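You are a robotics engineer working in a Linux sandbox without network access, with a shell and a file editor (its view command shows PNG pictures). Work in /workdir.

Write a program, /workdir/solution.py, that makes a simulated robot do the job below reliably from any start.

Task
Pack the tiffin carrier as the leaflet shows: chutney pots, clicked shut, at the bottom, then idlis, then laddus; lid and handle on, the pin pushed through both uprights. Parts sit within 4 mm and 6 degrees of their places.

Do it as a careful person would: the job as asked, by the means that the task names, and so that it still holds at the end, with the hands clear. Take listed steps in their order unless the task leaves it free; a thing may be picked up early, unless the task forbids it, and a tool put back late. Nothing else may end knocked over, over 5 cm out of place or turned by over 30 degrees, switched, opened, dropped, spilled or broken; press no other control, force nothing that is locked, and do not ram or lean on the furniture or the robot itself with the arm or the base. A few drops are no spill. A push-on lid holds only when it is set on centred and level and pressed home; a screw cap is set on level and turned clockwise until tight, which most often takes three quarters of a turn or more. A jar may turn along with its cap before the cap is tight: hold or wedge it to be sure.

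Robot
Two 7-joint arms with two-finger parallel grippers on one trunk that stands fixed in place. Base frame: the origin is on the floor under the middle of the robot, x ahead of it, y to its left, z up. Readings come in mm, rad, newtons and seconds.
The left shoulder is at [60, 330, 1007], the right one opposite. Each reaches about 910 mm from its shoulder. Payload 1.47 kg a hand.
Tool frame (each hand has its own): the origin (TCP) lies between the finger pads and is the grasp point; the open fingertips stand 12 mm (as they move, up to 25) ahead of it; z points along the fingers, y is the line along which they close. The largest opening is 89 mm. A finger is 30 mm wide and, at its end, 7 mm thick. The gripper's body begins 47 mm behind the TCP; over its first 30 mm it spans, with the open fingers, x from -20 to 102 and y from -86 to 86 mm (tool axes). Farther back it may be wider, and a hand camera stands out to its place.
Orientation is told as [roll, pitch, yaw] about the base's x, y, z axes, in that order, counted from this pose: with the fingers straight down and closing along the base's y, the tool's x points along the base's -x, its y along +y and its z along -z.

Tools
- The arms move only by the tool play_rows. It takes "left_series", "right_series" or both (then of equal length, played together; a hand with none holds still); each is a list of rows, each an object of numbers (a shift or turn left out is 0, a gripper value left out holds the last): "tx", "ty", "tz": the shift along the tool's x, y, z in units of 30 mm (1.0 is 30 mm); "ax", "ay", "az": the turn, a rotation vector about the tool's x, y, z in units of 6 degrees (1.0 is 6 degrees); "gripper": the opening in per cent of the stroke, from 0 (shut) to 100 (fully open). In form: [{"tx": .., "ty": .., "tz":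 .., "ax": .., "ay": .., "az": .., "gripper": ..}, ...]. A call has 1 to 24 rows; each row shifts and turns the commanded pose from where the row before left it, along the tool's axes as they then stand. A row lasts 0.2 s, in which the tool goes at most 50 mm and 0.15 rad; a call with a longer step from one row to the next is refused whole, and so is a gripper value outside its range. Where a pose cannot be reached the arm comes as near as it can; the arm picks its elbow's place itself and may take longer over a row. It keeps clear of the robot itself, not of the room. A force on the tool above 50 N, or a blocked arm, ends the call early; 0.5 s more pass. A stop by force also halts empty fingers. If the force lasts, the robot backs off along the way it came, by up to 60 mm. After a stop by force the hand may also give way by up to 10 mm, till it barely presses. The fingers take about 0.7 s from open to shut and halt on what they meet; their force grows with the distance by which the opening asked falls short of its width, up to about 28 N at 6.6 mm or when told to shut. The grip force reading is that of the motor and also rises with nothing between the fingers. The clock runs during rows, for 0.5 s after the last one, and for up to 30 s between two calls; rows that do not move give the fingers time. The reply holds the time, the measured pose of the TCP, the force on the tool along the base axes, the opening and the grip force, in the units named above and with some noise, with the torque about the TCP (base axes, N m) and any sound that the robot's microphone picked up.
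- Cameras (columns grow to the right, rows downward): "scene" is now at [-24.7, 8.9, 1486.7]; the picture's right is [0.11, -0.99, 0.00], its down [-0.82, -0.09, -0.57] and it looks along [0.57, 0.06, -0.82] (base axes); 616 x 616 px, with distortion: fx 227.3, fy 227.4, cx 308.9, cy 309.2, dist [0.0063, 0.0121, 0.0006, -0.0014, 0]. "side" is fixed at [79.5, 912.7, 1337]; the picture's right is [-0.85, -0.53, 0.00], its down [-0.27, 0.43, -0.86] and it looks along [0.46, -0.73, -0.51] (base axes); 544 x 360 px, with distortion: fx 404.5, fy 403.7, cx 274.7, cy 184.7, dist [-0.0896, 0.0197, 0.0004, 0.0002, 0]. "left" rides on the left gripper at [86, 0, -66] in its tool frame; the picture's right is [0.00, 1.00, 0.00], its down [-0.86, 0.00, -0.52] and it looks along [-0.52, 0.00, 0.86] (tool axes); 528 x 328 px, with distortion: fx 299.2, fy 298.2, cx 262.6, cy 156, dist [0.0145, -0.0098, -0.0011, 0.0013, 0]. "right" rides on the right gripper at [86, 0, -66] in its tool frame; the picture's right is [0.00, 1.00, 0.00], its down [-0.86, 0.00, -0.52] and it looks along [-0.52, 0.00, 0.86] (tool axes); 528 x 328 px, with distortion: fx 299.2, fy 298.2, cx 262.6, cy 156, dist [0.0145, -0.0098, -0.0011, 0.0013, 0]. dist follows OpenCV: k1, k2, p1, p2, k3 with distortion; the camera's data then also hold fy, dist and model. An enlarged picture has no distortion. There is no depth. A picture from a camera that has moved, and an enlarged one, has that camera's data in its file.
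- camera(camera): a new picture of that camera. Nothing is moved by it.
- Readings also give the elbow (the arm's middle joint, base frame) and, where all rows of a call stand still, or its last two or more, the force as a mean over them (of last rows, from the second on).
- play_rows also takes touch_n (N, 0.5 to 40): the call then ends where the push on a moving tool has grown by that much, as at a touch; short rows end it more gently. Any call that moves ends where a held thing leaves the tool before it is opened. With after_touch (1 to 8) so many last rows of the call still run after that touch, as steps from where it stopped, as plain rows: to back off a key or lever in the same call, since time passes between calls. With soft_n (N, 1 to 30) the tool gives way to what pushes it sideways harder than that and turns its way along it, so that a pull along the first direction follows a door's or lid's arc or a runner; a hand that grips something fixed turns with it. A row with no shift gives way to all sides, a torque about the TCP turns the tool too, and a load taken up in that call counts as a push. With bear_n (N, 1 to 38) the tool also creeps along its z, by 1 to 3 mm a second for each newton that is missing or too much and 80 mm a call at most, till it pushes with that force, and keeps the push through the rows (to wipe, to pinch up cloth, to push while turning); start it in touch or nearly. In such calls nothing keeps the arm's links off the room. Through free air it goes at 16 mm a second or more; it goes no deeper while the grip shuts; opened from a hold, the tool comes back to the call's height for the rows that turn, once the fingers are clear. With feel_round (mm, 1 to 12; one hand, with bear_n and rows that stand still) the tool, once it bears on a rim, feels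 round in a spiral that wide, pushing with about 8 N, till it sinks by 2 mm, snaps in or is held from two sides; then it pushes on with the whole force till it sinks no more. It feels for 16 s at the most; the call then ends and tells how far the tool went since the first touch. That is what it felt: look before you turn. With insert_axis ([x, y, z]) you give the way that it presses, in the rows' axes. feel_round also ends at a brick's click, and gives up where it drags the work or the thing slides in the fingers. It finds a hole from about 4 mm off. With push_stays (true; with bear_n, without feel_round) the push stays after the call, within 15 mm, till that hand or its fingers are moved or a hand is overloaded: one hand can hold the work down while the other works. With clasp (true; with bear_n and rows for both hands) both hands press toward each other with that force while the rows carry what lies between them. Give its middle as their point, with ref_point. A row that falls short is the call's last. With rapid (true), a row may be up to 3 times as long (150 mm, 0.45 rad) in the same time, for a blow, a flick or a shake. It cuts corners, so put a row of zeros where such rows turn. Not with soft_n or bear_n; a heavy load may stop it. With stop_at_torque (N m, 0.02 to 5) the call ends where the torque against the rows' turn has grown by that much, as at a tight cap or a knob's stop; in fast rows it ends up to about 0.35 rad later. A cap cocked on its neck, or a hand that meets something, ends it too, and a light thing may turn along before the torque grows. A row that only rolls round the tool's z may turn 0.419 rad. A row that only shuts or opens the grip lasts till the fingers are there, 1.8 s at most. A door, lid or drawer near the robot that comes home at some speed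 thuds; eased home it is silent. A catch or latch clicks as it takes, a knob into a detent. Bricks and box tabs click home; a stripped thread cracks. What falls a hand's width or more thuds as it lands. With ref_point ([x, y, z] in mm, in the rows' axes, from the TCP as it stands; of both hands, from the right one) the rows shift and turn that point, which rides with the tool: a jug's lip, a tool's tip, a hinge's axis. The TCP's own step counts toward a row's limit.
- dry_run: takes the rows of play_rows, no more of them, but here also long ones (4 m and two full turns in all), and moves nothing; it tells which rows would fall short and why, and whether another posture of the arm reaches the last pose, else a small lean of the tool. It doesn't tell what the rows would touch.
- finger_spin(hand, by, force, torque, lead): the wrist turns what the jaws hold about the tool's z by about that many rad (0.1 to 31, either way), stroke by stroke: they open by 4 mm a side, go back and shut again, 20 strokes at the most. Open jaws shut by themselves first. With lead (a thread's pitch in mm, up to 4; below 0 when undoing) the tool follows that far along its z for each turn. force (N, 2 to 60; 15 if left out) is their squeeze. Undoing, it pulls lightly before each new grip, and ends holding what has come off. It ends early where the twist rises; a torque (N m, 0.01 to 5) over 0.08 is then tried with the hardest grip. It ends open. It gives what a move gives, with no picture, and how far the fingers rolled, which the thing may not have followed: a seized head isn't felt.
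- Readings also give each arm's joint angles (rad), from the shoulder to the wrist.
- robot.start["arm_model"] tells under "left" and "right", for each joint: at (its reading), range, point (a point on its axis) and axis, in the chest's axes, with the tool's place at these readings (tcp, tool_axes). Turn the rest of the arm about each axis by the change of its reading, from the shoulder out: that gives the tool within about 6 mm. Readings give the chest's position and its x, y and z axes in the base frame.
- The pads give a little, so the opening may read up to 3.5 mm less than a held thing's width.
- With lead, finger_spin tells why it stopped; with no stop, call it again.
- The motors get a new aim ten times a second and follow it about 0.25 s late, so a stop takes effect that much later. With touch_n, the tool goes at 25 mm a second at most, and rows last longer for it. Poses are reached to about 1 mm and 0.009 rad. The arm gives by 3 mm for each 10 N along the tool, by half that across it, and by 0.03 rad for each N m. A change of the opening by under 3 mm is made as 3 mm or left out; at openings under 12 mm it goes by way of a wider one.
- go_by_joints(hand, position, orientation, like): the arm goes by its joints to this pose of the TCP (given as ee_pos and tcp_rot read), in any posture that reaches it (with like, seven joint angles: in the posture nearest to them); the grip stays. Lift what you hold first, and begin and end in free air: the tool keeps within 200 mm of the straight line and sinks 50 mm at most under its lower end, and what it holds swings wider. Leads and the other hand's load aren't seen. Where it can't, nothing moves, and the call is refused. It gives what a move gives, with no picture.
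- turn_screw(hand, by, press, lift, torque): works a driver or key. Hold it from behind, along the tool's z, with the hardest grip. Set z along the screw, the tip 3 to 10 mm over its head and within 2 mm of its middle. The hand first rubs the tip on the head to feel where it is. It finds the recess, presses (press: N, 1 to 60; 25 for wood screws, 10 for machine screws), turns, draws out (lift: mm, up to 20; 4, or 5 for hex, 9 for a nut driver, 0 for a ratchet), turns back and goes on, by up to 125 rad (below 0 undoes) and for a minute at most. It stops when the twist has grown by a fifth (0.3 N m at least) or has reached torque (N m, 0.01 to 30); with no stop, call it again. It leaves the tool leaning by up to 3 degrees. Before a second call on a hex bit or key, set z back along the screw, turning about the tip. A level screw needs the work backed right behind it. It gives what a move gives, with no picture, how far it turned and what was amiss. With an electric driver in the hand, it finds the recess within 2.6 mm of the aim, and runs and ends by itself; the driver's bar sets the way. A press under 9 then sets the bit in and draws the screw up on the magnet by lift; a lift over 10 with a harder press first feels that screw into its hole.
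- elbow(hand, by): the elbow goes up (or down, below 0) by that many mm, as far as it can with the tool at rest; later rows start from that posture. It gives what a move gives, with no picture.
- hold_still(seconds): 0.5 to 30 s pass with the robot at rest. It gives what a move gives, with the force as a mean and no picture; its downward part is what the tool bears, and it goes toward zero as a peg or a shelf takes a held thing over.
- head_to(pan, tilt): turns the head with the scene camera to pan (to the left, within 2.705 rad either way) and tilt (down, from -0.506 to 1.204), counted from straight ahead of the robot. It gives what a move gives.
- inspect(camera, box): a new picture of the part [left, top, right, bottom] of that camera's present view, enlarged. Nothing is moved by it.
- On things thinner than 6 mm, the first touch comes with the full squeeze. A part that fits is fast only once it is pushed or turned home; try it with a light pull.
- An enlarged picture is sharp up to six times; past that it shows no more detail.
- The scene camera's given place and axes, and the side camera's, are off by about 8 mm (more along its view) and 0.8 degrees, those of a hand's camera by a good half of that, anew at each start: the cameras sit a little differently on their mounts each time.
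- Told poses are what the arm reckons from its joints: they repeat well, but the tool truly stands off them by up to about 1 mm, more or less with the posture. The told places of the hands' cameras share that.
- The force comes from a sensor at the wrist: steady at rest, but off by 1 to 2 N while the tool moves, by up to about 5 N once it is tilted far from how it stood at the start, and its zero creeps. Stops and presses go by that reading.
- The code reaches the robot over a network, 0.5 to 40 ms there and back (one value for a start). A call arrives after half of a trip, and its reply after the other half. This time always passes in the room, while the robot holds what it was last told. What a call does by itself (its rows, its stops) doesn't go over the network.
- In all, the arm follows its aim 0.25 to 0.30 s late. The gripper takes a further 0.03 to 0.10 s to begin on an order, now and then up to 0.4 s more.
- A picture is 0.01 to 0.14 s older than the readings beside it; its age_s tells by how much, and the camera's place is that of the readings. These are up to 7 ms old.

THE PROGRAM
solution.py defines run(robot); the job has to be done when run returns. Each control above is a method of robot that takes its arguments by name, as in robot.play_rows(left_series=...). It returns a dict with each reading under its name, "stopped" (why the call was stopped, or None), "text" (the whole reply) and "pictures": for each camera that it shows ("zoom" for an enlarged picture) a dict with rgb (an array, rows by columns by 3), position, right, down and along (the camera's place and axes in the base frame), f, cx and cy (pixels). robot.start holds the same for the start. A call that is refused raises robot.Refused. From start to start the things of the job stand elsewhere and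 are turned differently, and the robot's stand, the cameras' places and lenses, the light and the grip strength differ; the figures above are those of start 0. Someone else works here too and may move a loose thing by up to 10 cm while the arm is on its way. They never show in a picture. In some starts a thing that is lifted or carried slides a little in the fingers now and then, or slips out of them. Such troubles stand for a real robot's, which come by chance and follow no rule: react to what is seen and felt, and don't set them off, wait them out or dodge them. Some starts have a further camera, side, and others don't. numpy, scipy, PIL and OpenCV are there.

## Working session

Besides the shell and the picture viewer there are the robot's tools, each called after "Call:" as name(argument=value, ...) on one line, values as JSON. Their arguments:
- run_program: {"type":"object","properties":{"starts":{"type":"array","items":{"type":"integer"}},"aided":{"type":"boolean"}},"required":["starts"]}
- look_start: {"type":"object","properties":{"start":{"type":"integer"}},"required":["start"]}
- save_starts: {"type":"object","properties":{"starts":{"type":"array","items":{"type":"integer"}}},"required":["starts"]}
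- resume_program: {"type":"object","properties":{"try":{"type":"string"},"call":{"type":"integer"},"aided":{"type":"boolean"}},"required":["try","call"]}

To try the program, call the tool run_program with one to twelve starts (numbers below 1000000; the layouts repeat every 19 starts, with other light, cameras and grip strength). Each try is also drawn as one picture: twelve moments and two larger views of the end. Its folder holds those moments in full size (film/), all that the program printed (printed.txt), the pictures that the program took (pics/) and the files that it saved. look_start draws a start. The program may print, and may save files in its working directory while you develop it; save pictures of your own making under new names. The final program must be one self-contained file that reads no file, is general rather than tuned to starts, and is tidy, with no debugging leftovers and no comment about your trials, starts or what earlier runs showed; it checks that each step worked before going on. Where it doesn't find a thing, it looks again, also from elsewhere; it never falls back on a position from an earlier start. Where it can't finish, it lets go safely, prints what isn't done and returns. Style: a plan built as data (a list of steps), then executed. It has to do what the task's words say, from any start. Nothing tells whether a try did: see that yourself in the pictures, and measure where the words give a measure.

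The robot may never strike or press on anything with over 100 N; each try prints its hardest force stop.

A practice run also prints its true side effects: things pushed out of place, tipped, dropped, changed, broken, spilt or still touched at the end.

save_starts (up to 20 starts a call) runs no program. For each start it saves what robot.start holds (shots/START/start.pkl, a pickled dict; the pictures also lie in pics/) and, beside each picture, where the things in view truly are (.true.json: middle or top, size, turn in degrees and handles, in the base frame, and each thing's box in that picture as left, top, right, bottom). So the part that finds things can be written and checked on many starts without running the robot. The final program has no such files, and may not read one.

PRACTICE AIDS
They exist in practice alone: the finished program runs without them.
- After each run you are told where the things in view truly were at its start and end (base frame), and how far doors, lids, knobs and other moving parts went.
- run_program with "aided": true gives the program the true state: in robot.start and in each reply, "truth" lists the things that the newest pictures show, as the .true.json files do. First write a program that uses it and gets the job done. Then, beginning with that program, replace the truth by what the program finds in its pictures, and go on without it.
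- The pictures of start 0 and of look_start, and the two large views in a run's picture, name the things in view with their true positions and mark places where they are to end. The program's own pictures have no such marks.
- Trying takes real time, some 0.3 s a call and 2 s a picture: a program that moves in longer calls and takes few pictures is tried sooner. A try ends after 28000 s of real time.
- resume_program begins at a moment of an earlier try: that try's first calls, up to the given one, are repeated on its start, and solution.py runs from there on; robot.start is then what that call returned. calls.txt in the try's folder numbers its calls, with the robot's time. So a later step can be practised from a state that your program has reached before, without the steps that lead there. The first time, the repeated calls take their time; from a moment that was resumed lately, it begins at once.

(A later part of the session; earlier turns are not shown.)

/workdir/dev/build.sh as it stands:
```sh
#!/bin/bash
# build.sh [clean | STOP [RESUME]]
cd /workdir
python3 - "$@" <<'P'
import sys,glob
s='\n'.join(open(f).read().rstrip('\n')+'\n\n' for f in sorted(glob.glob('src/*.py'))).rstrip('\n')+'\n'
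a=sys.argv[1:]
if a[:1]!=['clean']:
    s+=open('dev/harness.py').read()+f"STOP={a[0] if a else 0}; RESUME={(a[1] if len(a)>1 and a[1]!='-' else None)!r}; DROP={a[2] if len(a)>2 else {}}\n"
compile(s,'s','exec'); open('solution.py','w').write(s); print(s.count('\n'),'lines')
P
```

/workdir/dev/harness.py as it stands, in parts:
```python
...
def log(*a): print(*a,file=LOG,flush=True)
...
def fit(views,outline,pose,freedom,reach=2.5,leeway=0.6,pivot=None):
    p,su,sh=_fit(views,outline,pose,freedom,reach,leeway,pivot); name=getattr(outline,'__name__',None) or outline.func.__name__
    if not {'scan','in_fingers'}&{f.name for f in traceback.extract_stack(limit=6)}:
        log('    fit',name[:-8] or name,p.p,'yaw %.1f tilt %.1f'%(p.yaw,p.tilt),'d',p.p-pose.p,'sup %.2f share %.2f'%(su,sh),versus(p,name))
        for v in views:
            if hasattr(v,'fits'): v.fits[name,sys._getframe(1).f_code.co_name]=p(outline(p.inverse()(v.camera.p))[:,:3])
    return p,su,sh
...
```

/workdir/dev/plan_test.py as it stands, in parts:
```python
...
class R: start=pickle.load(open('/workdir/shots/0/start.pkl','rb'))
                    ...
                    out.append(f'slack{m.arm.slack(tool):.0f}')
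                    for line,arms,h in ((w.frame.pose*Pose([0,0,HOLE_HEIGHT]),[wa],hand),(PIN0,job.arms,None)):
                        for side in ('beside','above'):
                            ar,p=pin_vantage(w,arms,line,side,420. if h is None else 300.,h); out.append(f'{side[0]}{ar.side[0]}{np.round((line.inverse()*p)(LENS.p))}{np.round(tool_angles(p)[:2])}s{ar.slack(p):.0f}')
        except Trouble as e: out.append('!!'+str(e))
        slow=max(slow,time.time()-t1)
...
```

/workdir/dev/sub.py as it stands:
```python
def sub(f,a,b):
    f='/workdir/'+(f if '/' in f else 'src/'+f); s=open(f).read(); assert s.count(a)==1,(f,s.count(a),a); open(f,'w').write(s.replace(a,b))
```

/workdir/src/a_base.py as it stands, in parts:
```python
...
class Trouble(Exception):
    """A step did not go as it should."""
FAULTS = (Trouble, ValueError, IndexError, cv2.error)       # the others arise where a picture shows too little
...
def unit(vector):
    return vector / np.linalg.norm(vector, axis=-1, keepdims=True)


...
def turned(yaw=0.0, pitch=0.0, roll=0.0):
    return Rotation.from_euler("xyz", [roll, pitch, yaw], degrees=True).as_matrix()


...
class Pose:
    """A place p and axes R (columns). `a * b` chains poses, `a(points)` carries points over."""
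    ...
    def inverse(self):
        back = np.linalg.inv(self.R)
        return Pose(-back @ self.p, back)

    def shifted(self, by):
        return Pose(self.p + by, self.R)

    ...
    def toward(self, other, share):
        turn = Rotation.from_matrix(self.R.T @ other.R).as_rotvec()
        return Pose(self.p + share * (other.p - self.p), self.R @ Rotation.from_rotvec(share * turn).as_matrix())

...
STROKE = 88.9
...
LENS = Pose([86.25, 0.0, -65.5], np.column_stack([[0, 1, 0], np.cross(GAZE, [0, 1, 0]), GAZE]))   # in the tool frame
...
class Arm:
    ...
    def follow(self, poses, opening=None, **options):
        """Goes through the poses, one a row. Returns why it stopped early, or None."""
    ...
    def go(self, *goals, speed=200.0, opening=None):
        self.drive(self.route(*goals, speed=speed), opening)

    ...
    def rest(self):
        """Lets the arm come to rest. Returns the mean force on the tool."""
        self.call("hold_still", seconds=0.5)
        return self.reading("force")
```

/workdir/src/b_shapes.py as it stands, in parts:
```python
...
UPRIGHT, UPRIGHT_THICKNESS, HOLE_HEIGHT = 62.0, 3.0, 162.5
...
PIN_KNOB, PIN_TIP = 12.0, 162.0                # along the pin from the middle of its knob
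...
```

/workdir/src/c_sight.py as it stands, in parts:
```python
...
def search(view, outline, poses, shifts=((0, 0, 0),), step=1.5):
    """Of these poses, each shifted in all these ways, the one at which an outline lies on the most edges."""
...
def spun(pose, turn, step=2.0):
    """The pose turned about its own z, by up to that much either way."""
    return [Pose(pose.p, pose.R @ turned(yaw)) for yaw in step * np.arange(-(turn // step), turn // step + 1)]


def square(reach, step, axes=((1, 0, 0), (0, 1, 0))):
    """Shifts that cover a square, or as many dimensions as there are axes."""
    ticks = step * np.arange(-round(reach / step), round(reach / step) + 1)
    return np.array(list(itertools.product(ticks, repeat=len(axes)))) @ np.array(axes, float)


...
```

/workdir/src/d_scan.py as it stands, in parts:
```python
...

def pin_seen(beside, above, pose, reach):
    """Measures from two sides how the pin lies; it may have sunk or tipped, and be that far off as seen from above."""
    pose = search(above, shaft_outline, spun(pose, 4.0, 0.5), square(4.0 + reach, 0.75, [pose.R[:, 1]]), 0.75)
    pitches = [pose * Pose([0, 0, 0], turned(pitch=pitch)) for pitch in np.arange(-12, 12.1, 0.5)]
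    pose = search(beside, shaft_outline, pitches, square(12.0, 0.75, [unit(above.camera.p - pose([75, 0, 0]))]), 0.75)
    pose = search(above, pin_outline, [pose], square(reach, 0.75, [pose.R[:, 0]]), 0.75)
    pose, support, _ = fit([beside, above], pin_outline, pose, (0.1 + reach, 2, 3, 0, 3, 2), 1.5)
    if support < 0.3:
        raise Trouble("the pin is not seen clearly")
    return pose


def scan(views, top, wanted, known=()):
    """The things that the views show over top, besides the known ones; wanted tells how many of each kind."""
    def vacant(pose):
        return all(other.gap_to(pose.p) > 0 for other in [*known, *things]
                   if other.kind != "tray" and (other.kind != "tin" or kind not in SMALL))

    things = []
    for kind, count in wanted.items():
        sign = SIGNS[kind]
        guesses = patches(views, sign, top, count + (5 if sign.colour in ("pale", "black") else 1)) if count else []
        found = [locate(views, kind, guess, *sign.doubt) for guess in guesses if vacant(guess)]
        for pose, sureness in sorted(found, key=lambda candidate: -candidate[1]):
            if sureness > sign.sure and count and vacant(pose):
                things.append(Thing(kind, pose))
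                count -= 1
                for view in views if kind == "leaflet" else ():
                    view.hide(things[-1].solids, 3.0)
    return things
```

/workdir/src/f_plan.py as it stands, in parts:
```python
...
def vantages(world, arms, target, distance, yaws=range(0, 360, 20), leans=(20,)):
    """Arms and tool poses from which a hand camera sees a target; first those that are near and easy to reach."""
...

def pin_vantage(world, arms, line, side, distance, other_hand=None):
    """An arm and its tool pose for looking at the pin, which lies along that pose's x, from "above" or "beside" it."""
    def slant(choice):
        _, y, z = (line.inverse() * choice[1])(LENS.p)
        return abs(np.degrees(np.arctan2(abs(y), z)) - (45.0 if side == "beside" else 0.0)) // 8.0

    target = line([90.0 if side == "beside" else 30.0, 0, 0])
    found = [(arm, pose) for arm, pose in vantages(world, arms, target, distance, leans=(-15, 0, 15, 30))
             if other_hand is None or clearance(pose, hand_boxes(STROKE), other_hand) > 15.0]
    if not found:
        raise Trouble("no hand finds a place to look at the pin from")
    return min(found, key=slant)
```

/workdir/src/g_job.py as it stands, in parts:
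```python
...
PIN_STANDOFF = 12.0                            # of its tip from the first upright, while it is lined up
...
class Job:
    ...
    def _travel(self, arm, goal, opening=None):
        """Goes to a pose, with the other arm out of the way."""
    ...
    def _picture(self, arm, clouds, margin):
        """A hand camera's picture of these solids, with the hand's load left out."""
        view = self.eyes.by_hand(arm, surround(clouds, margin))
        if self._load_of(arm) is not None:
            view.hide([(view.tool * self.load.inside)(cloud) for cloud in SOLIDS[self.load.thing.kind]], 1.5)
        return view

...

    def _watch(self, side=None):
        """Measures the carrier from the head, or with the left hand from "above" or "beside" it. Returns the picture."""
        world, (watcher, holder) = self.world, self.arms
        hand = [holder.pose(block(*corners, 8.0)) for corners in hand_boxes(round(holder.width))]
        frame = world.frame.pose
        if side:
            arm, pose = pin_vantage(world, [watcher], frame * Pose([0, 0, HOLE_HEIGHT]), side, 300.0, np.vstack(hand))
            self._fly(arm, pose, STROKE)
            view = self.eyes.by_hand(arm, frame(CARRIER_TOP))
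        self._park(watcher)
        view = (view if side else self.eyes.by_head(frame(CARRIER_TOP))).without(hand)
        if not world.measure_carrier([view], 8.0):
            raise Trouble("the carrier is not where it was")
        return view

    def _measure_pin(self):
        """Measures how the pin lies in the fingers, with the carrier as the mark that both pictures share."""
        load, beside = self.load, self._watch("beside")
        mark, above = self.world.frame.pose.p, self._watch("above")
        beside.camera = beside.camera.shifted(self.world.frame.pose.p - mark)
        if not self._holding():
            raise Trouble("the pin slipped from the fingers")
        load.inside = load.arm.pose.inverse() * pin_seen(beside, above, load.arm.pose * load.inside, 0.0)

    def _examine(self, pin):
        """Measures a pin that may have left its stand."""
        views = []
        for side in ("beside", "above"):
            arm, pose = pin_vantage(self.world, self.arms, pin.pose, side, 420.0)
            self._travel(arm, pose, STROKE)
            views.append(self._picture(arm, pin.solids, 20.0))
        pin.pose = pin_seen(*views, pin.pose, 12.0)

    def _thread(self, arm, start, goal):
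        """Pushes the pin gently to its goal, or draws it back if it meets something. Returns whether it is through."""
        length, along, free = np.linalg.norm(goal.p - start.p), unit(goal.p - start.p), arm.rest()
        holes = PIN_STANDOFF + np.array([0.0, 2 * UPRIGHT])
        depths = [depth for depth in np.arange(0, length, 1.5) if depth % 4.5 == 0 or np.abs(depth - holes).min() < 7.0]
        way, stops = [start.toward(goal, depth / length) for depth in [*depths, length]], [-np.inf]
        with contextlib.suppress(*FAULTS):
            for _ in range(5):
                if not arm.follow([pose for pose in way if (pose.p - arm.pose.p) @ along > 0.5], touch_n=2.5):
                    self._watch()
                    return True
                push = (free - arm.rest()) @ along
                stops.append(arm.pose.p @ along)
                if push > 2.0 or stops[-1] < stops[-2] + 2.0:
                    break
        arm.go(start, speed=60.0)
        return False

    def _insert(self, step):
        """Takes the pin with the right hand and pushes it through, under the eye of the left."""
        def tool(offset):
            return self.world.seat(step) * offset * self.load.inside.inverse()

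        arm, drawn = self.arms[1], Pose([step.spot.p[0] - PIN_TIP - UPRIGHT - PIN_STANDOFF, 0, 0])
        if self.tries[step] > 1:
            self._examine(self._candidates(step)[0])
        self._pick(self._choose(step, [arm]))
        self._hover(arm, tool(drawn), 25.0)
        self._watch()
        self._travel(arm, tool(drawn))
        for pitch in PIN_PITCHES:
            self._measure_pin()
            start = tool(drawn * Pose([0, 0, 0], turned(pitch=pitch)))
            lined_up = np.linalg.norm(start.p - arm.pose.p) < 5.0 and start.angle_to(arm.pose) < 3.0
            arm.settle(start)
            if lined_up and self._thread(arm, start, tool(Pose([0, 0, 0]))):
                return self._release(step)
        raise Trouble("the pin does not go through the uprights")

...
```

```bash
cd /workdir; grep -v ' PIC ' runs/044_start56/log.txt | sed -e 's/  */ /g; s/\[ /[/g' | grep -v ' hold ' | cut -c1-190 | sed -n '14,100p'
```

```text
11 play r 4 t 890.8 [327.7 -311.3 933.6] [-91.1 0.2 -10. ] F [1.2 -0.6 -0.3] w 40.2 0.1 E-42,-308,1286 ['heard: thud']
12 play r 4 t 892.5 [327.7 -311.4 933.6] [-91.1 0.2 -10. ] F [1.2 -0.6 -0.5] w 0.0 21.5 E-42,-308,1286 
!!! TROUBLE dropped on purpose
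===== 20 push the pin through try 1 call 12 t 892.5 cpu 2
13 play r 4 t 893.9 [328.3 -311.7 963.6] [-91.1 0.2 -9.9] F [0.9 -0.4 -0.4] w 0.0 21.8 E-49,-308,1283 
14 play r 1 t 894.7 [328. -311.4 997.5] [-91.1 0.2 -9.9] F [1. -0.4 -0.2] w 0.0 22.1 E-54,-308,1281 
15 play r 20 t 899.4 [379.4 -340.3 1201.2] [-120.4 -0.3 0. ] F [-0.1 -0.4 -0.6] w 0.0 21.3 E-9,-302,1295 
 fit lid [516.9 60.8 874.6] yaw 40.6 tilt 0.0 d [0.1 0. 0. ] sup 0.74 share 0.18 ERR lid [-0.1 -0.2 -0.4] 89 tilt 0
 fit lid [516.9 60.8 874.6] yaw 40.6 tilt 0.0 d [-0.5 0. 0. ] sup 0.74 share 0.18 ERR lid [-0.1 -0.2 -0.4] 89 tilt 0
 fit plate [519.2 60.9 893.6] yaw -95.2 tilt 0.0 d [0.8 0.1 0. ] sup 0.50 share 0.31 ERR handle [1.2 -1.1 -0.4] -0 tilt 0
19 play r 12 t 906.5 [385.1 -10.9 1005.1] [-100.2 -15.2 0.1] F [-0.2 -0.7 0.6] w 88.9 0.1 E141,-286,1290 
22 play r 11 t 910.5 [240.2 -120. 1004.4] [-40.2 -14.9 0.3] F [-0.7 -0.3 0. ] w 88.9 0.1 E-115,-377,1242 
 fit pin [423.5 -272. 749.7] yaw 140.5 tilt 4.9 d [0.8 -0.7 -1.4] sup 0.79 share 1.00 ERR pin [-0.8 1.2 18.1] 89 tilt 95
 plan pin [423.5 -272. 749.7] ('right', array([-39.5, 4.9, -0. ]), array([-95.2, 0. , 0. ]), np.float64(3.6)) 0.0 s
25 play r 6 t 913.5 [385. -147.9 992.3] [-18.3 4.9 -0.2] F [0.5 -0.4 -0.5] w 33.5 0.1 E25,-335,1303 
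26 play r 13 t 916.7 [428.9 -275.9 820.3] [-39.5 4.9 0. ] F [0.6 -0.4 0. ] w 33.5 0.0 E106,-324,1301 
 fit pin [423.5 -272. 749.7] yaw 140.0 tilt 4.9 d [0. 0. -0.] sup 0.74 share 0.64 ERR pin [-0.4 1.7 18.1] 88 tilt 95
29 play r 10 {'touch_n': 4.0} t 921.2 [429. -276.1 765.9] [-40. 4.8 0. ] F [0. -0.1 2.1] w 33.9 0.6 E151,-316,1290 
 short 1.0
30 play r 2 t 922.6 [429.3 -276.2 766.4] [-40. 4.7 0. ] F [-0.1 -0.1 3. ] w 15.6 27.8 E150,-316,1289 
31 play r 5 t 924.1 [428.5 -276.1 819.4] [-40.1 4.8 0. ] F [0.5 -0.2 -0.9] w 15.6 28.1 E105,-324,1300 
32 play r 7 t 926.1 [428.2 -275.4 991.6] [-40.1 4.8 0. ] F [0.6 -0.2 -0.8] w 15.6 27.9 E25,-340,1301 
33 play r 18 t 930.4 [479.2 -135.1 1016.1] [-89. -0.4 0. ] F [-0.2 -0.1 -0.6] w 15.2 27.6 E94,-311,1301 
34 play r 4 t 931.8 [497.9 -179.7 1016.1] [-95.1 -0.2 -0.1] F [-0.1 -0.7 -0.7] w 15.2 28.0 E96,-316,1302 
 fit lid [519.1 59.1 874.6] yaw 40.3 tilt 0.0 d [0.3 -0.9 0. ] sup 0.42 share 0.56 ERR lid [2.1 -1.9 -0.4] 88 tilt 0
 fit lid [517. 60.7 874.6] yaw 40.3 tilt 0.0 d [0.3 0.3 0. ] sup 0.74 share 0.56 ERR lid [-0. -0.3 -0.4] 88 tilt 0
 fit plate [518.9 61.7 893.6] yaw -95.3 tilt 0.0 d [0.4 0. 0. ] sup 0.60 share 0.95 ERR handle [0.9 -0.3 -0.4] -0 tilt 0
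36 play r 5 t 933.6 [497.2 -178.1 918.6] [-95. -0.2 -0.1] F [0. -0.2 -0.7] w 15.2 28.1 E119,-311,1298 
37 play l 16 t 937.6 [401.4 -60.7 1071.3] [21.6 -14.6 0.2] F [0.2 0.3 0.2] w 88.9 0.1 E118,277,1294 ['left hand out of reach, approached as far as the arm can: row 16 (row 16: t']
38 play l 1 t 938.5 [401.6 -61.5 1071.4] [21.7 -14.6 0.2] F [0.4 0.3 0.2] w 88.9 0.0 E118,277,1294 ['left hand out of reach, approached as far as the arm can: row 1 (row 1: the']
41 play l 16 t 943.4 [380.1 341. 1198.1] [119.8 0.2 -0.1] F [0. 0.1 0.3] w 88.9 0.0 E-12,301,1294 
42 play l 1 t 944.2 [380.1 340. 1200.6] [119.8 0.2 -0.1] F [0.3 0.1 0.1] w 88.9 0.1 E-11,302,1295 
 fit lid [517.5 61.3 874.6] yaw 40.2 tilt 0.0 d [-0.8 0.6 0. ] sup 0.71 share 0.59 ERR lid [0.5 0.3 -0.4] 88 tilt 0
 fit lid [517.5 61.3 874.6] yaw 40.2 tilt 0.0 d [-0.3 0. 0. ] sup 0.71 share 0.59 ERR lid [0.5 0.3 -0.4] 88 tilt 0
 fit plate [519.5 62.4 893.6] yaw -94.7 tilt 0.0 d [0.5 0.2 0. ] sup 0.57 share 0.78 ERR handle [1.5 0.4 -0.4] 0 tilt 0
43 play l 11 t 947.1 [524. 67. 1103.5] [80.1 29.9 0.2] F [0.1 0.2 0.5] w 88.9 0.1 E138,313,1294 
46 play l 11 t 951.0 [379.7 340.5 1198.8] [120.1 0.4 -0.2] F [0.3 0. 0.3] w 88.9 0.0 E-12,302,1294 
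 fit lid [517.3 61.2 874.6] yaw 40.8 tilt 0.0 d [-1.7 -0.3 0. ] sup 0.89 share 0.69 ERR lid [0.3 0.2 -0.4] 89 tilt 0
 fit lid [517.3 61.2 874.6] yaw 40.8 tilt 0.0 d [-0.1 0.3 0. ] sup 0.89 share 0.69 ERR lid [0.3 0.2 -0.4] 89 tilt 0
 fit plate [517.7 62.5 893.6] yaw -94.8 tilt 0.0 d [-0.1 0.3 0. ] sup 0.60 share 0.87 ERR handle [-0.3 0.5 -0.4] 0 tilt 0
 fit pin [497.1 -173.3 897.2] yaw 84.7 tilt 1.9 d [-0.4 0.1 -2.5] sup 0.51 share 0.47 ERR pin [-0. 0.9 7.6] 90 tilt 90
47 play r 1 t 951.9 [497.9 -177.1 924.9] [-94.6 -1.9 0.2] F [0. -0.4 -0.4] w 15.2 28.5 E118,-310,1298 
48 play l 16 t 955.8 [400.9 -55.8 1073.1] [22.8 -14.6 -0.3] F [0.2 0. 0.6] w 88.9 0.1 E112,280,1296 ['left hand out of reach, approached as far as the arm can: row 16 (row 16: t']
!!! TROUBLE the left hand was stopped on its way: the arm fell short
===== 20 push the pin through try 2 call 48 t 955.8 cpu 8
49 play r 4 t 957.2 [497.9 -177.5 954.7] [-94.6 -1.9 0.2] F [0. -0.3 -0.8] w 15.2 27.8 E109,-312,1299 
50 play l 16 t 961.2 [379.6 339.5 1201.7] [120.2 -0.2 0. ] F [0.2 0.2 0.3] w 88.9 0.1 E-10,304,1295 
51 play r 4 t 962.6 [497.6 -176.4 996.5] [-94.6 -1.8 0.2] F [0.3 -0.6 -0.6] w 15.2 28.1 E101,-313,1301 
52 play r 13 t 965.8 [383.9 -146.6 996. ] [-18.8 3.1 -0.2] F [0.7 -0.3 -0.6] w 15.2 28.2 E19,-340,1302 
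53 play r 13 t 969.0 [429. -276.1 826.5] [-39.5 2.7 -0.2] F [0.3 -0.1 -0.5] w 15.2 28.1 E97,-326,1301 
54 play r 12 {'touch_n': 4.0} t 972.8 [428.8 -275.7 769. ] [-39.5 3.2 -0.2] F [0.5 -0.6 1.5] w 15.2 28.2 E145,-316,1292 
 short -2.2
55 play r 2 t 973.9 [428.6 -276. 768.1] [-39.9 2.8 0.1] F [0.4 -0.1 -0.3] w 27.3 0.1 E145,-316,1292 
56 play r 5 t 975.5 [428. -275.9 824. ] [-39.9 2.8 0.2] F [0.3 -0.3 -0.6] w 27.3 0.0 E98,-325,1301 
57 play r 7 t 977.5 [427.9 -275.6 992.8] [-39.9 2.8 0.2] F [-0.2 0.1 0.1] w 27.3 0.1 E17,-339,1302 
58 play r 22 t 982.5 [380. -338.6 1200.6] [-120.1 -0.3 -0.1] F [0. -0.4 -0.4] w 27.3 0.0 E-10,-317,1295 
 fit lid [516.9 60.8 874.6] yaw 40.7 tilt 0.0 d [-0.3 -0.8 0. ] sup 0.71 share 0.18 ERR lid [-0.1 -0.2 -0.4] 89 tilt 0
 fit lid [516.9 60.8 874.6] yaw 40.7 tilt 0.0 d [-0.3 0.4 0. ] sup 0.71 share 0.18 ERR lid [-0.1 -0.2 -0.4] 89 tilt 0
 fit plate [519.3 60.9 893.6] yaw -95.2 tilt 0.0 d [0.9 0.2 0. ] sup 0.49 share 0.31 ERR handle [1.3 -1.1 -0.4] -0 tilt 0
62 play r 12 t 989.5 [383.3 -10.9 1004.6] [-99.8 -15.3 0.2] F [-0.1 -0.9 1. ] w 88.9 0.0 E133,-280,1291 
65 play r 10 t 993.2 [240.3 -119. 1004.8] [-40.2 -15.1 0.4] F [-0.9 -0.6 0. ] w 88.9 0.1 E-102,-390,1248 
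 fit pin [423.4 -271.6 749.9] yaw 140.5 tilt 4.9 d [0.5 -0.2 -0.6] sup 0.80 share 1.00 ERR pin [-0.9 0.5 18.3] 89 tilt 95
 plan pin [423.4 -271.6 749.9] ('right', array([-39.5, -5.1, -0. ]), array([-95.2, -10. , 0. ]), np.float64(4.8)) 0.0 s
68 play r 6 t 996.2 [383. -146.5 992.4] [-18.4 -5. -0.3] F [-0.1 -0.4 -0.1] w 33.9 0.0 E0,-353,1298 
69 play r 13 t 999.4 [426.6 -274.4 821.5] [-39.6 -4.8 0. ] F [-0.5 -0.2 0.2] w 33.9 0.0 E85,-327,1303 
 fit pin [423.1 -271.5 749.9] yaw 140.3 tilt 4.9 d [-0.3 0.2 0. ] sup 0.64 share 0.60 ERR pin [-1.1 0.9 18.3] 88 tilt 95
72 play r 10 {'touch_n': 4.0} t 1003.9 [426.6 -274.8 767.2] [-39.5 -5.2 -0.3] F [-0.1 -0.4 0.2] w 33.9 0.1 E136,-315,1294 
 short -0.2
73 play r 2 t 1005.3 [426.6 -274.8 767.1] [-39.5 -5.2 -0.3] F [-0.1 -0.2 0.1] w 15.2 28.2 E136,-315,1294 
74 play r 5 t 1006.9 [427. -273.9 821.9] [-39.5 -5.2 -0.3] F [-0.3 -0.2 -0.4] w 15.2 28.2 E84,-326,1304 
75 play r 7 t 1008.9 [425.7 -274.9 992.4] [-39.5 -5.2 -0.3] F [-0.3 -0.1 -0.2] w 15.2 27.9 E-2,-348,1296 
76 play r 18 t 1013.1 [489.9 -155.1 1017.5] [-92. -9.9 -0.1] F [-0.2 -0.7 0.5] w 15.2 28.3 E112,-305,1299 
77 play r 1 t 1013.9 [497.7 -177. 1017.4] [-95.1 -9.9 0. ] F [0. -0.8 0.3] w 15.2 27.9 E113,-308,1299 
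 fit lid [519. 59.2 874.6] yaw 40.3 tilt 0.0 d [0.2 -0.8 0. ] sup 0.40 share 0.56 ERR lid [2. -1.8 -0.4] 88 tilt 0
 fit lid [517. 60.7 874.6] yaw 40.3 tilt 0.0 d [0.3 -0.4 0. ] sup 0.74 share 0.56 ERR lid [-0. -0.3 -0.4] 88 tilt 0
 fit plate [518.9 61.8 893.6] yaw -95.3 tilt 0.0 d [0.5 0.2 0. ] sup 0.57 share 0.95 ERR handle [0.9 -0.2 -0.4] -0 tilt 0
79 play r 5 t 1015.6 [496.6 -177.4 919.9] [-95.2 -9.9 -0.1] F [-0.2 -0.4 0.6] w 15.2 28.3 E132,-303,1294 
80 play l 16 t 1019.3 [398.9 -30.8 1080.9] [29.1 -13.4 0.5] F [0.2 0.2 0.2] w 88.9 0.0 E100,285,1298 ['left hand out of reach, approached as far as the arm can: row 14 (row 14: t']
!!! TROUBLE the left hand was stopped on its way: the arm fell short
===== 20 push the pin through try 3 call 80 t 1019.3 cpu 12
81 play r 4 t 1020.7 [496.9 -176.4 949.9] [-95.2 -9.9 -0.1] F [0. -0.7 0.2] w 15.2 27.8 E124,-305,1296 
82 play l 15 t 1024.3 [379.5 341.6 1199.2] [120. 0.3 -0.2] F [0.4 0. 0.3] w 88.9 0.1 E-13,303,1293 
83 play r 4 t 1026.0 [497.6 -176.8 990.8] [-95.2 -9.9 -0.1] F [-0.1 -0.5 0.3] w 15.2 28.0 E117,-307,1298 
84 play r 13 t 1029.2 [382.3 -146.6 992. ] [-18.4 -5.2 -0.4] F [-0.6 -0.2 -0.4] w 15.2 28.0 E-1,-352,1298 
85 play r 13 t 1032.4 [427.1 -274.4 821.8] [-39.1 -5.2 -0.5] F [-0.3 -0.4 -0.3] w 15.2 27.7 E85,-326,1303 
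86 play r 12 {'touch_n': 4.0} t 1036.1 [427.1 -275. 767.1] [-39.6 -5.2 -0.5] F [-0.2 -0.4 0.4] w 15.2 28.5 E137,-317,1294 ['stopped in row 12 ']
 short 0.0
```

View /workdir/runs/044_start56/film.png

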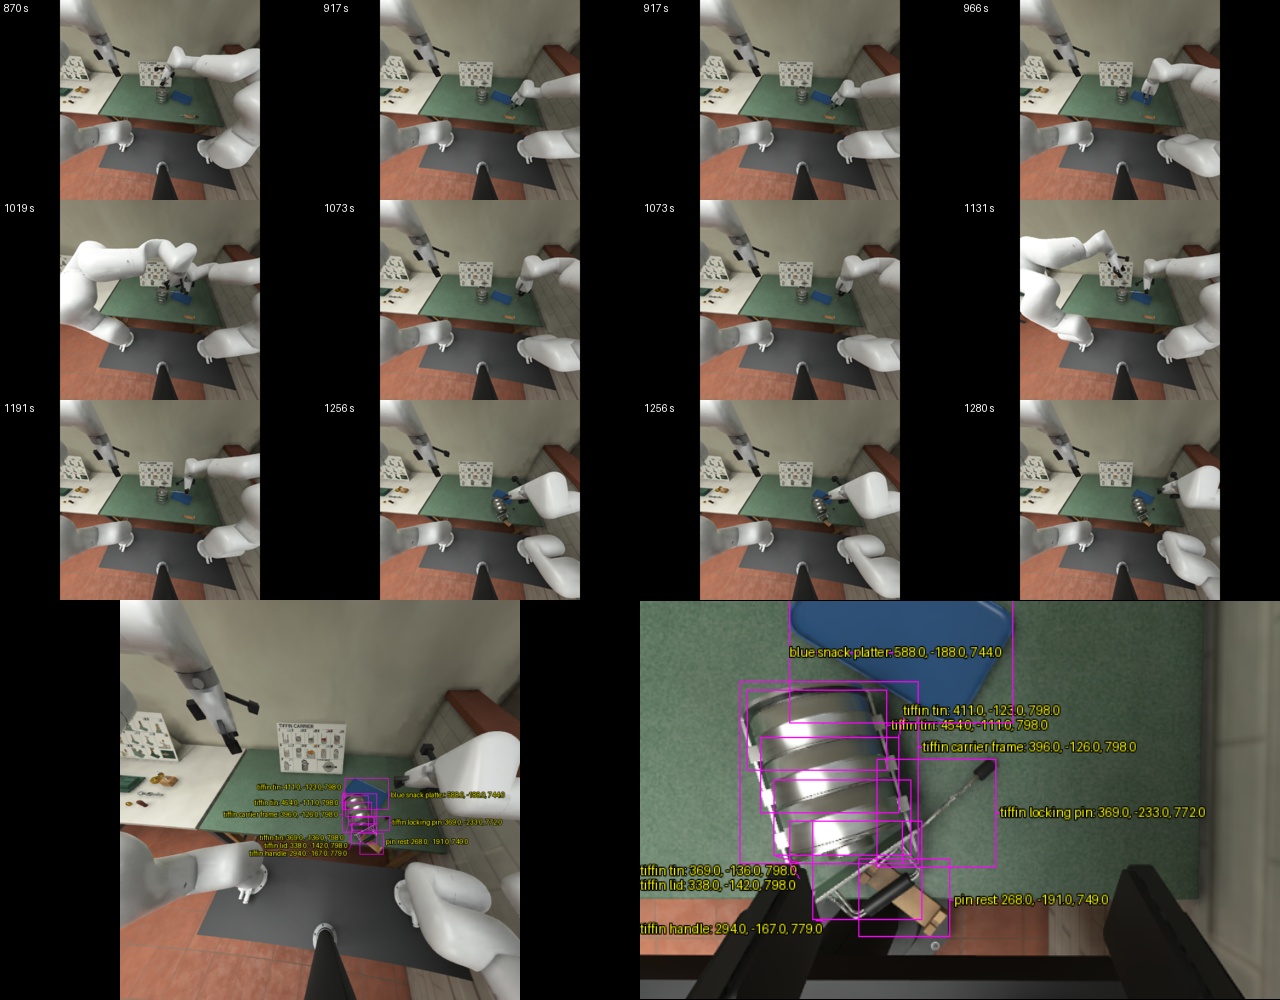

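```bash
cd /workdir; grep -v ' PIC ' runs/044_start56/log.txt | sed -e 's/  */ /g; s/\[ /[/g' | grep -v ' hold ' | grep -v 'fit lid' | cut -c1-200 | sed -n '100,215p'
```

```text
 fit pin [423.1 -272.5 750.2] yaw 139.9 tilt 4.8 d [-0.1 -0.2 -0. ] sup 0.77 share 0.60 ERR pin [-1.8 1.3 18.5] 88 tilt 95
104 play r 10 {'touch_n': 4.0} t 1068.3 [428.4 -273.8 771.1] [-40.1 -5.3 -10.1] F [-0.1 -0.8 0.7] w 33.5 0.1 E150,-309,1290 
 short 0.1
105 play r 2 t 1069.7 [428.4 -273.8 771.1] [-40. -5.2 -10.1] F [-0.1 -1. 0.8] w 16.0 28.3 E150,-309,1290 
106 play r 5 t 1071.3 [427.7 -274.2 826.4] [-40.1 -5.3 -10.2] F [0. -0.9 0.1] w 16.0 27.8 E105,-319,1301 
107 play r 7 t 1073.4 [427.9 -274.6 996.8] [-40. -5.3 -10.1] F [0.2 -0.8 0.5] w 16.0 28.2 E32,-338,1303 
108 play r 18 t 1077.7 [491.1 -154.8 1020.5] [-92.1 -9.8 -10.1] F [0.7 -1. 0.4] w 16.0 28.0 E150,-294,1288 
109 play r 1 t 1078.5 [499.6 -176.8 1020.8] [-95.2 -9.9 -10. ] F [0.9 -1.2 0.1] w 16.0 27.8 E152,-298,1288 
 fit plate [518.9 61.7 893.6] yaw -95.3 tilt 0.0 d [0.4 0.1 0. ] sup 0.60 share 0.95 ERR handle [0.9 -0.3 -0.4] -0 tilt 0
111 play r 5 t 1080.3 [499.3 -177.4 923.6] [-95.2 -9.9 -10.1] F [0.8 -1. 0.3] w 16.0 27.6 E166,-294,1283 
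112 play l 16 t 1084.2 [400.8 -68.9 1069.6] [20. -15.1 -0.1] F [0.2 -0.1 0.3] w 88.9 0.1 E121,276,1293 
115 play l 16 t 1089.1 [379.9 340.8 1199. ] [120. 0.4 0.2] F [-0.1 -0.4 0.3] w 88.9 0.1 E-9,298,1295 
 fit plate [519.8 62.3 893.6] yaw -94.5 tilt 0.0 d [0.5 0.1 0. ] sup 0.59 share 0.78 ERR handle [1.8 0.3 -0.4] 1 tilt 0
116 play l 11 t 1092.2 [523.2 67.8 1101.7] [79.9 29.9 -0.3] F [0. 0.1 0.4] w 88.9 0.1 E135,313,1294 
119 play l 11 t 1096.1 [380.4 340.6 1199.3] [119.8 0.2 -0.1] F [0.1 0.1 -0.1] w 88.9 0.1 E-11,302,1295 
 fit plate [517.7 62.3 893.6] yaw -94.8 tilt 0.0 d [-0.1 -0.6 0. ] sup 0.62 share 0.88 ERR handle [-0.3 0.3 -0.4] 0 tilt 0
 fit pin [494.7 -174.2 899.5] yaw 82.5 tilt 0.1 d [1.1 -0.2 -1.8] sup 0.45 share 0.42 ERR pin [0.4 1.6 7.5] 89 tilt 90
120 play r 1 t 1097.1 [502.2 -175.9 926.8] [-92.6 -9.9 -10.1] F [1. -0.9 0.6] w 16.0 27.5 E166,-293,1282 
122 play r 24 {'touch_n': 2.5} t 1103.5 [508.8 -94.9 926.7] [-92.6 -9.9 -10. ] F [1.1 -1.1 0.4] w 16.0 27.7 E195,-267,1263 
123 play r 23 {'touch_n': 2.5} t 1106.0 [511.4 -59.7 926.7] [-92.5 -9.8 -10. ] F [1. 0.8 -2.2] w 16.0 27.9 E209,-254,1252 ['stopped in row 10 ']
125 play r 16 {'touch_n': 2.5} t 1108.6 [513.7 -51. 926.2] [-92.5 -9.8 -10. ] F [0.3 0.1 -1.1] w 16.0 28.2 E214,-250,1249 ['stopped in row 5 ']
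127 play r 14 {'touch_n': 2.5} t 1111.4 [512.9 -41.6 926.3] [-92.6 -10.2 -9.9] F [1.1 0.3 -2.6] w 16.0 27.7 E217,-245,1246 ['stopped in row 6 ']
129 play r 10 {'touch_n': 2.5} t 1113.7 [514. -42.3 926.2] [-92.6 -10.2 -10.4] F [0.8 0.2 -2.3] w 16.0 28.3 E219,-245,1243 ['stopped in row 4 ']
131 play r 14 t 1118.9 [502.7 -175.1 927.3] [-92.6 -9.6 -10. ] F [0.7 -1.3 0.6] w 16.0 27.7 E168,-294,1282 
132 play l 16 t 1123.0 [399.5 -67.3 1069.2] [19.8 -15.3 0. ] F [0.1 -0.1 0. ] w 88.9 0.1 E118,275,1293 
135 play l 16 t 1127.9 [380.7 340.4 1200. ] [120. 0.2 0. ] F [0.3 -0.1 0.3] w 88.9 0.1 E-11,305,1295 
 fit plate [519.4 62.2 893.6] yaw -94.6 tilt 0.0 d [0.4 -0.1 0. ] sup 0.60 share 0.80 ERR handle [1.4 0.2 -0.4] 0 tilt 0
136 play l 11 t 1130.9 [522.5 66.9 1102. ] [80.1 29.9 0.4] F [0.1 0.2 0.3] w 88.9 0.1 E138,313,1293 
139 play l 11 t 1134.8 [379.9 340.8 1199.3] [119.7 0.3 -0.1] F [0.4 0. 0.1] w 88.9 0.0 E-11,303,1295 
 fit plate [517.6 61.9 893.6] yaw -94.8 tilt 0.0 d [-0. -0.9 0. ] sup 0.63 share 0.87 ERR handle [-0.4 -0.1 -0.4] 0 tilt 0
 fit pin [498.9 -172.6 902.6] yaw 86.1 tilt 1.2 d [-0.1 0. 0.4] sup 0.70 share 0.41 ERR pin [-0.1 0.7 10. ] -90 tilt 88
140 play r 1 t 1135.7 [501.9 -175.2 927.4] [-93.5 -8.4 -10.1] F [0.9 0.1 0.7] w 16.0 28.3 E165,-296,1283 
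142 play r 24 {'touch_n': 2.5} t 1143.0 [508.4 -94.8 927.4] [-93.5 -8.4 -10.1] F [1. -1.1 -0.8] w 16.0 28.0 E195,-271,1266 
143 play r 23 {'touch_n': 2.5} t 1145.0 [509.9 -70.7 926.9] [-93.4 -8.2 -10.2] F [0.4 0.4 -1.7] w 16.0 28.2 E203,-262,1259 ['stopped in row 7 ']
145 play r 18 {'touch_n': 2.5} t 1147.1 [511.2 -70.3 927.1] [-93.6 -8.2 -10.1] F [1.2 0.6 -2.5] w 16.0 27.2 E204,-262,1258 ['stopped in row 3 ']
147 play r 11 t 1151.0 [502.5 -177.6 927.8] [-93.6 -8.6 -9.5] F [0.7 -1.1 0.4] w 16.0 27.6 E164,-297,1284 
148 play l 16 t 1154.9 [398.3 -67.8 1068.7] [19.5 -15.3 0.2] F [0.4 0.1 0.1] w 88.9 0.1 E118,275,1293 
149 play l 1 t 1155.7 [401.6 -67.3 1069.6] [20.2 -14.7 -0.3] F [0.2 -0.3 0.1] w 88.9 0.1 E119,276,1294 
152 play l 16 t 1160.5 [379.2 341.4 1198.6] [120. 0.1 0.2] F [0.2 0. 0.3] w 88.9 0.0 E-11,306,1295 
153 play l 1 t 1161.3 [380.6 339.6 1200.3] [119.9 0.3 -0.3] F [0.3 -0.2 0.3] w 88.9 0.0 E-11,306,1295 
 fit plate [520.2 61.6 893.6] yaw -93.9 tilt 0.0 d [0.5 -0.2 0. ] sup 0.59 share 0.78 ERR handle [2.2 -0.4 -0.4] 0 tilt 0
154 play l 11 t 1164.3 [525.8 66.6 1102.6] [79.9 29.9 -0.1] F [0. 0. 0.5] w 88.9 0.2 E140,313,1292 
157 play l 11 t 1168.3 [379.7 340.2 1200. ] [120.3 0. 0.1] F [0.2 0.1 0.2] w 88.9 0.0 E-11,304,1295 
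 fit plate [518.6 61.8 893.6] yaw -94.1 tilt 0.0 d [-0.1 0. 0. ] sup 0.65 share 0.85 ERR handle [0.6 -0.2 -0.4] -0 tilt 0
 fit pin [499.2 -174.4 901.2] yaw 85.1 tilt 0.5 d [-0.9 0. -2.1] sup 0.46 share 0.42 ERR pin [0.6 0.9 10.1] -90 tilt 88
158 play r 1 t 1169.3 [505.1 -177.3 929.9] [-92.6 -7.6 -9.7] F [0.8 -1. 0.6] w 16.0 27.9 E164,-297,1284 
160 play r 24 {'touch_n': 2.5} t 1175.9 [510.7 -99.4 928. ] [-92.6 -8.1 -10.1] F [0.7 0. 0. ] w 16.0 27.8 E194,-272,1266 ['stopped in row 24 ']
162 play r 24 {'touch_n': 2.5} t 1178.0 [510.5 -99.5 928.4] [-92.7 -8.2 -10.1] F [0.7 0.9 -1.1] w 16.0 28.1 E193,-272,1265 ['stopped in row 3 ']
164 play r 9 t 1181.6 [504.3 -177.4 930.3] [-92.8 -7.8 -9.6] F [0.7 -1.2 0.3] w 16.0 27.5 E164,-297,1283 
165 play l 16 t 1185.6 [404.3 -67.6 1068.6] [20.3 -15. 0.1] F [0.5 0.1 -0.1] w 88.9 0.0 E122,274,1292 
168 play l 16 t 1190.5 [380.2 340.7 1199.8] [120.1 0. 0.1] F [0.4 -0.1 0. ] w 88.9 0.1 E-11,306,1295 
 fit plate [519.8 61.3 893.6] yaw -93.8 tilt 0.0 d [0.4 -0.2 0. ] sup 0.56 share 0.79 ERR handle [1.8 -0.7 -0.4] 0 tilt 0
169 play l 11 t 1193.7 [525.1 66.6 1101.9] [80.3 30. 0.2] F [0.1 0.3 0.3] w 88.9 0.1 E140,313,1293 
172 play l 11 t 1197.6 [379.8 340.7 1200. ] [119.9 0.4 -0.2] F [0.3 -0.2 0.1] w 88.9 0.0 E-11,305,1295 
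 fit plate [518.4 61.8 893.6] yaw -94.1 tilt 0.0 d [-0.1 -0.1 0. ] sup 0.64 share 0.87 ERR handle [0.4 -0.2 -0.4] -0 tilt 0
 fit pin [500.2 -171.8 905.5] yaw 85.6 tilt 0.9 d [-0.5 -0.1 -2.8] sup 0.47 share 0.42 ERR pin [-0.1 3.5 11.4] 90 tilt 88
173 play r 1 t 1198.7 [505.5 -179.4 927.9] [-92.5 -7.8 -9.7] F [0.5 -0.8 0.8] w 16.0 27.6 E165,-298,1284 
175 play r 24 {'touch_n': 2.5} t 1205.2 [510.9 -101.7 926.6] [-92.3 -7.3 -9.7] F [0.7 -0.9 0.5] w 16.0 28.0 E192,-276,1268 
176 play r 24 {'touch_n': 2.5} t 1207.3 [512.5 -76.4 926.2] [-92.3 -7.4 -9.7] F [0.4 -1.4 0.2] w 16.0 27.6 E202,-267,1261 ['stopped in row 8 ']
178 play r 19 {'touch_n': 2.5} t 1209.6 [513.9 -71.8 926.2] [-92.6 -7.2 -10.4] F [1.1 0.4 -1.6] w 16.0 28.4 E206,-265,1258 ['stopped in row 4 ']
180 play r 18 {'touch_n': 2.5} t 1211.8 [514.1 -71.8 926. ] [-92.3 -7.2 -9.9] F [1.2 0.3 -2.8] w 16.0 28.2 E203,-264,1259 ['stopped in row 3 ']
182 play r 11 t 1215.6 [505.5 -178.6 929.1] [-92.5 -7.4 -10.3] F [0.4 1.7 -4.6] w 16.0 28.0 E167,-298,1283 
!!! TROUBLE the pin does not go through the uprights
===== 20 push the pin through try 4 call 182 t 1215.6 cpu 20
183 play r 4 t 1217.0 [505.3 -179.6 958.6] [-92.7 -8.1 -10.3] F [1. 0.5 -6.8] w 16.0 28.2 E161,-299,1285 
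184 play r 1 t 1217.8 [506.4 -180.1 1001.1] [-92.7 -7.8 -10.3] F [1.1 -1.3 -2.2] w 15.6 28.5 E154,-301,1287 
185 play r 16 t 1221.6 [388.5 -143. 1001.1] [-17.3 -2.6 -8.3] F [3.9 -1. 4.4] w 16.8 27.8 E29,-329,1303 
186 play r 13 t 1224.8 [428.1 -281.3 829.7] [-38.3 -1.9 -11.4] F [1.2 -5.8 4.9] w 15.6 28.1 E111,-318,1300 
!!! TROUBLE the right hand was stopped on its way: the arm fell short
===== 20 push the pin through try 5 call 186 t 1224.8 cpu 20
187 play r 4 t 1226.2 [427.5 -277.7 858.5] [-38.8 -2.6 -10.9] F [2.4 0.2 -0.6] w 16.0 27.5 E90,-322,1303 
188 play r 1 t 1227.0 [430.6 -276.7 829.8] [-37.5 -1.5 -10.5] F [-0.2 -5.8 4.5] w 16.0 27.8 E112,-319,1300 
189 play r 12 {'touch_n': 4.0} t 1230.9 [430.7 -272.7 771.8] [-37.9 -1.9 -9.6] F [-1.4 -4.5 1.6] w 16.0 27.9 E153,-312,1288 ['stopped in row 12 ']
 short -2.5
190 play r 2 t 1233.0 [430. -273.2 771.9] [-38. -2. -9.6] F [-0.4 -1.4 0.6] w 27.7 0.4 E153,-312,1289 
191 play r 5 t 1235.4 [431.2 -270.2 826. ] [-38.5 -2.7 -9.7] F [-0.1 -1.1 0.8] w 27.7 0.0 E112,-318,1299 
192 play r 7 t 1237.4 [432.3 -270.8 998.2] [-38.4 -2.7 -9.6] F [0. -1.1 0.7] w 27.7 0.1 E39,-332,1304 
193 play r 22 t 1242.4 [381.7 -340.7 1200.1] [-120. 0. -0.1] F [0. -0.7 0.1] w 27.7 0.0 E-11,-325,1296 
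197 play r 11 t 1250.1 [538.5 -129.8 1005.8] [-170.8 -15.1 0. ] F [1. -0.5 0.7] w 88.5 0.1 E216,-296,1258 
198 play r 5 t 1251.7 [564.5 -208.2 1005.6] [179.7 -15. 0. ] F [1.2 -0.8 0.1] w 88.5 0.2 E217,-316,1258 
201 play r 14 t 1256.2 [315.1 -154.7 1075.3] [-159.3 29.9 -0.3] F [-2.3 0.5 -0.9] w 88.5 0.1 E-171,-375,1189 
202 play r 5 t 1257.8 [361.4 -257. 1076.2] [180. 30.2 0.1] F [-2.8 0.1 0.2] w 88.5 0.2 E-170,-319,1195 
 fit pin [412.1 -291.3 752.2] yaw 127.8 tilt 11.7 d [0. 1.4 1.5] sup 0.26 share 0.96 
!!! TROUBLE the pin is not seen clearly
===== 20 push the pin through try 6 call 204 t 1258.8 cpu 26
205 play r 19 t 1263.4 [379.9 -340.9 1200.3] [120.2 -0.2 -0.1] F [-0.1 -0.5 0.2] w 88.5 0.0 E-7,-285,1294 
209 play r 12 t 1271.2 [537.9 -129.8 1005.8] [-170.7 -14.9 0. ] F [1.1 -1.6 1. ] w 88.5 0.0 E220,-308,1257 
210 play r 5 t 1272.8 [563.8 -207.8 1005.4] [180. -14.9 0. ] F [1. -0.7 0.8] w 88.5 0.1 E220,-329,1258 
213 play r 14 t 1277.5 [314.8 -154. 1075.7] [-159. 30. -0.1] F [-2.4 0.4 -0.6] w 88.5 0.0 E-182,-346,1178 
214 play r 5 t 1279.1 [361. -257. 1075.9] [179.8 29.7 -0.2] F [-2.6 0. 0. ] w 88.5 0.1 E-170,-287,1189 
 fit pin [411.6 -291.1 754.7] yaw 128.0 tilt 11.6 d [0.9 -0.5 -0.3] sup 0.27 share 0.96 
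!!! TROUBLE the pin is not seen clearly
```

```bash
cd /workdir; python3 - <<'E'
exec(open('dev/sub.py').read())
old=open('/tmp/src_old5/g_job.py').read(); s=open('src/g_job.py').read()
keep=old[old.index('    def _watch(self, from_above):'):old.index('    def _thread(self')]
a=s.index('    def _watch(self, side=None):'); b=s.index('    def _insert(self')
s=s[:a]+keep+'''    def _examine(self, pin):
        """Measures a pin that may have left its rest, from beside it and from above."""
        def steepness(choice):
            _, y, z = (pin.pose.inverse() * choice[1])(LENS.p)
            return np.degrees(np.arctan2(z, abs(y)))

        views = []
        for slope in (45.0, 90.0):
            choice = vantages(self.world, self.arms, pin.pose([60, 0, 0]), 420.0, leans=(-15, 0, 15))
            arm, pose = min(choice, key=lambda entry: abs(steepness(entry) - slope) // 8.0)
            self._travel(arm, pose, STROKE)
            views.append(self._picture(arm, pin.solids, 20.0))
        pin.pose = lying_pin(*views, pin.pose)

    @staticmethod
    def _thread(arm, start, goal, depths, free):
        """Slides the pin gently by these depths, giving way where a hole presses on it. Returns whether it arrived."""
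        length, along = np.linalg.norm(goal.p - start.p), unit(goal.p - start.p)
        way, stops = [start.toward(goal, depth / length) for depth in [*depths[depths < length], length]], [-np.inf] * 2
        for _ in range(8):
            if not arm.follow([pose for pose in way if (pose.p - arm.pose.p) @ along > 0.5], touch_n=2.5):
                return True
            force = arm.rest() - free
            aside = force - (force @ along) * along
            stops.append(arm.pose.p @ along)
            if -force @ along > 2.0 + 0.5 * np.linalg.norm(aside) or stops[-1] < stops[-3] + 2.0:
                break
            way = [pose.shifted(0.5 * aside) for pose in way]
            arm.go(arm.aim.shifted(0.5 * aside), speed=30.0)
        return False

    def _push_through(self, arm, start, goal):
        """Pushes the pin to its goal, or draws it back if it meets something. Returns whether it is in the uprights."""
        free, depths = arm.rest(), np.arange(0, 2 * PIN_TIP, 1.5)
        near_hole = np.abs(depths[:, None] - PIN_STANDOFF - [0.0, 2 * UPRIGHT]).min(1) < 7.0
        with contextlib.suppress(*FAULTS):
            if self._thread(arm, start, goal, depths[near_hole | (depths % 4.5 == 0)], free):
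                self._watch(from_above=False)
                return True
        back = unit(start.p - goal.p)
        return not self._thread(arm, arm.aim, arm.aim.shifted(back * (0.1 + (start.p - arm.aim.p) @ back)), depths[::3], free)

'''+s[b:]
s=s.replace('self._watch()','self._watch(from_above=False)').replace('self._watch("above")','self._watch(from_above=True)')
s=s.replace('if lined_up and self._thread(arm, start','if lined_up and self._push_through(arm, start')
open('src/g_job.py','w').write(s)
s=open('src/f_plan.py').read(); open('src/f_plan.py','w').write(s[:s.index('\n\ndef pin_vantage')])
s=open('src/d_scan.py').read(); a=s.index('def pin_seen'); b=s.index('def scan(')
s=s[:a]+'''def lying_pin(beside, above, pose):
    """Measures the pin from two sides; it may lie lower or higher than that pose, and tipped."""
    pose = search(above, shaft_outline, spun(pose, 6.0, 0.5), square(15.0, 0.75, [pose.R[:, 1]]), 0.75)
    pitches = [pose * Pose([0, 0, 0], turned(pitch=pitch)) for pitch in np.arange(-15, 15.1, 0.5)]
    pose = search(beside, shaft_outline, pitches, square(15.0, 0.75, [unit(above.camera.p - pose([75, 0, 0]))]), 0.75)
    pose = search(above, pin_outline, [pose], square(15.0, 0.75, [pose.R[:, 0]]), 0.75)
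    pose, support, _ = fit([beside, above], pin_outline, pose, (3, 3, 3, 0, 3, 2), 1.5)
    if support < 0.4:
        raise Trouble("the pin is not seen clearly")
    return pose


'''+s[b:]
open('src/d_scan.py','w').write(s)
s=open('dev/plan_test.py').read(); a=s.index("                    for line,arms,h in"); b=s.index("        except Trouble"); open('dev/plan_test.py','w').write(s[:a]+s[b:])
E
dev/build.sh 0 /workdir/runs/042_start56/state20.pkl "{'pin':110}"; cat > dev/pl.sh <<'E'
#!/bin/bash
# pl.sh RUN : the pin's part of the log, short
awk '/^=====/{on=($2==20)} on' /workdir/runs/$1/log.txt | sed -e 's/  */ /g; s/\[ /[/g' | grep -E "=====|!!!|fit (pin|shaft)|plan|short|DROP|CHECK|2.5}|leant" | cut -c1-${2:-175}
E
chmod +x dev/pl.sh
```

```text
2401 lines
```

Call:
resume_program(try="042_start56", call=567, aided=true)

```text
start 56: the program ran to its end; ended at 988 s after 61 calls; force stops 0; side effects: none; picture: runs/045_start56/film.png
truly, at the start (base frame, mm): tiffin carrier frame middle [518.0, 61.0, 830.0], turned -96.0 degrees; tiffin tin middle [571.0, 278.0, 764.0], turned -42.0 degrees; tiffin tin middle [594.0, 496.0, 764.0], turned -110.0 degrees; tiffin tin middle [373.0, 439.0, 764.0], turned 79.0 degrees; green chutney pot middle [427.0, 320.0, 755.0], turned -176.0 degrees; small idli middle [632.0, -108.0, 755.0], turned -113.0 degrees; boondi laddu middle [562.0, -85.0, 761.0], turned -113.0 degrees; green chutney pot middle [441.0, 204.0, 755.0], turned -95.0 degrees; small idli middle [602.0, -179.0, 755.0], turned -113.0 degrees; boondi laddu middle [535.0, -151.0, 761.0], turned -113.0 degrees; green chutney pot middle [402.0, 108.0, 755.0], turned -117.0 degrees; small idli middle [572.0, -250.0, 755.0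], turned -113.0 degrees; boondi laddu middle [507.0, -218.0, 761.0], turned -113.0 degrees; tiffin lid middle [346.0, -31.0, 749.0], turned 91.0 degrees; tiffin handle middle [398.0, -286.0, 769.0], turned 82.0 degrees; tiffin locking pin middle [327.0, -232.0, 756.0], turned 177.0 degrees
truly, at the end (base frame, mm): tiffin carrier frame middle [517.0, 62.0, 830.0], turned -94.0 degrees; tiffin tin middle [517.0, 60.0, 768.0], turned -94.0 degrees; tiffin tin middle [518.0, 61.0, 856.0], turned -94.0 degrees; tiffin tin middle [518.0, 62.0, 812.0], turned 86.0 degrees; tiffin lid middle [517.0, 61.0, 884.0], turned 132.0 degrees; tiffin handle middle [518.0, 62.0, 923.0], turned -95.0 degrees; tiffin locking pin middle [516.0, 53.0, 901.0], turned 175.0 degrees
push the pin through: dropped on purpose
[]
```

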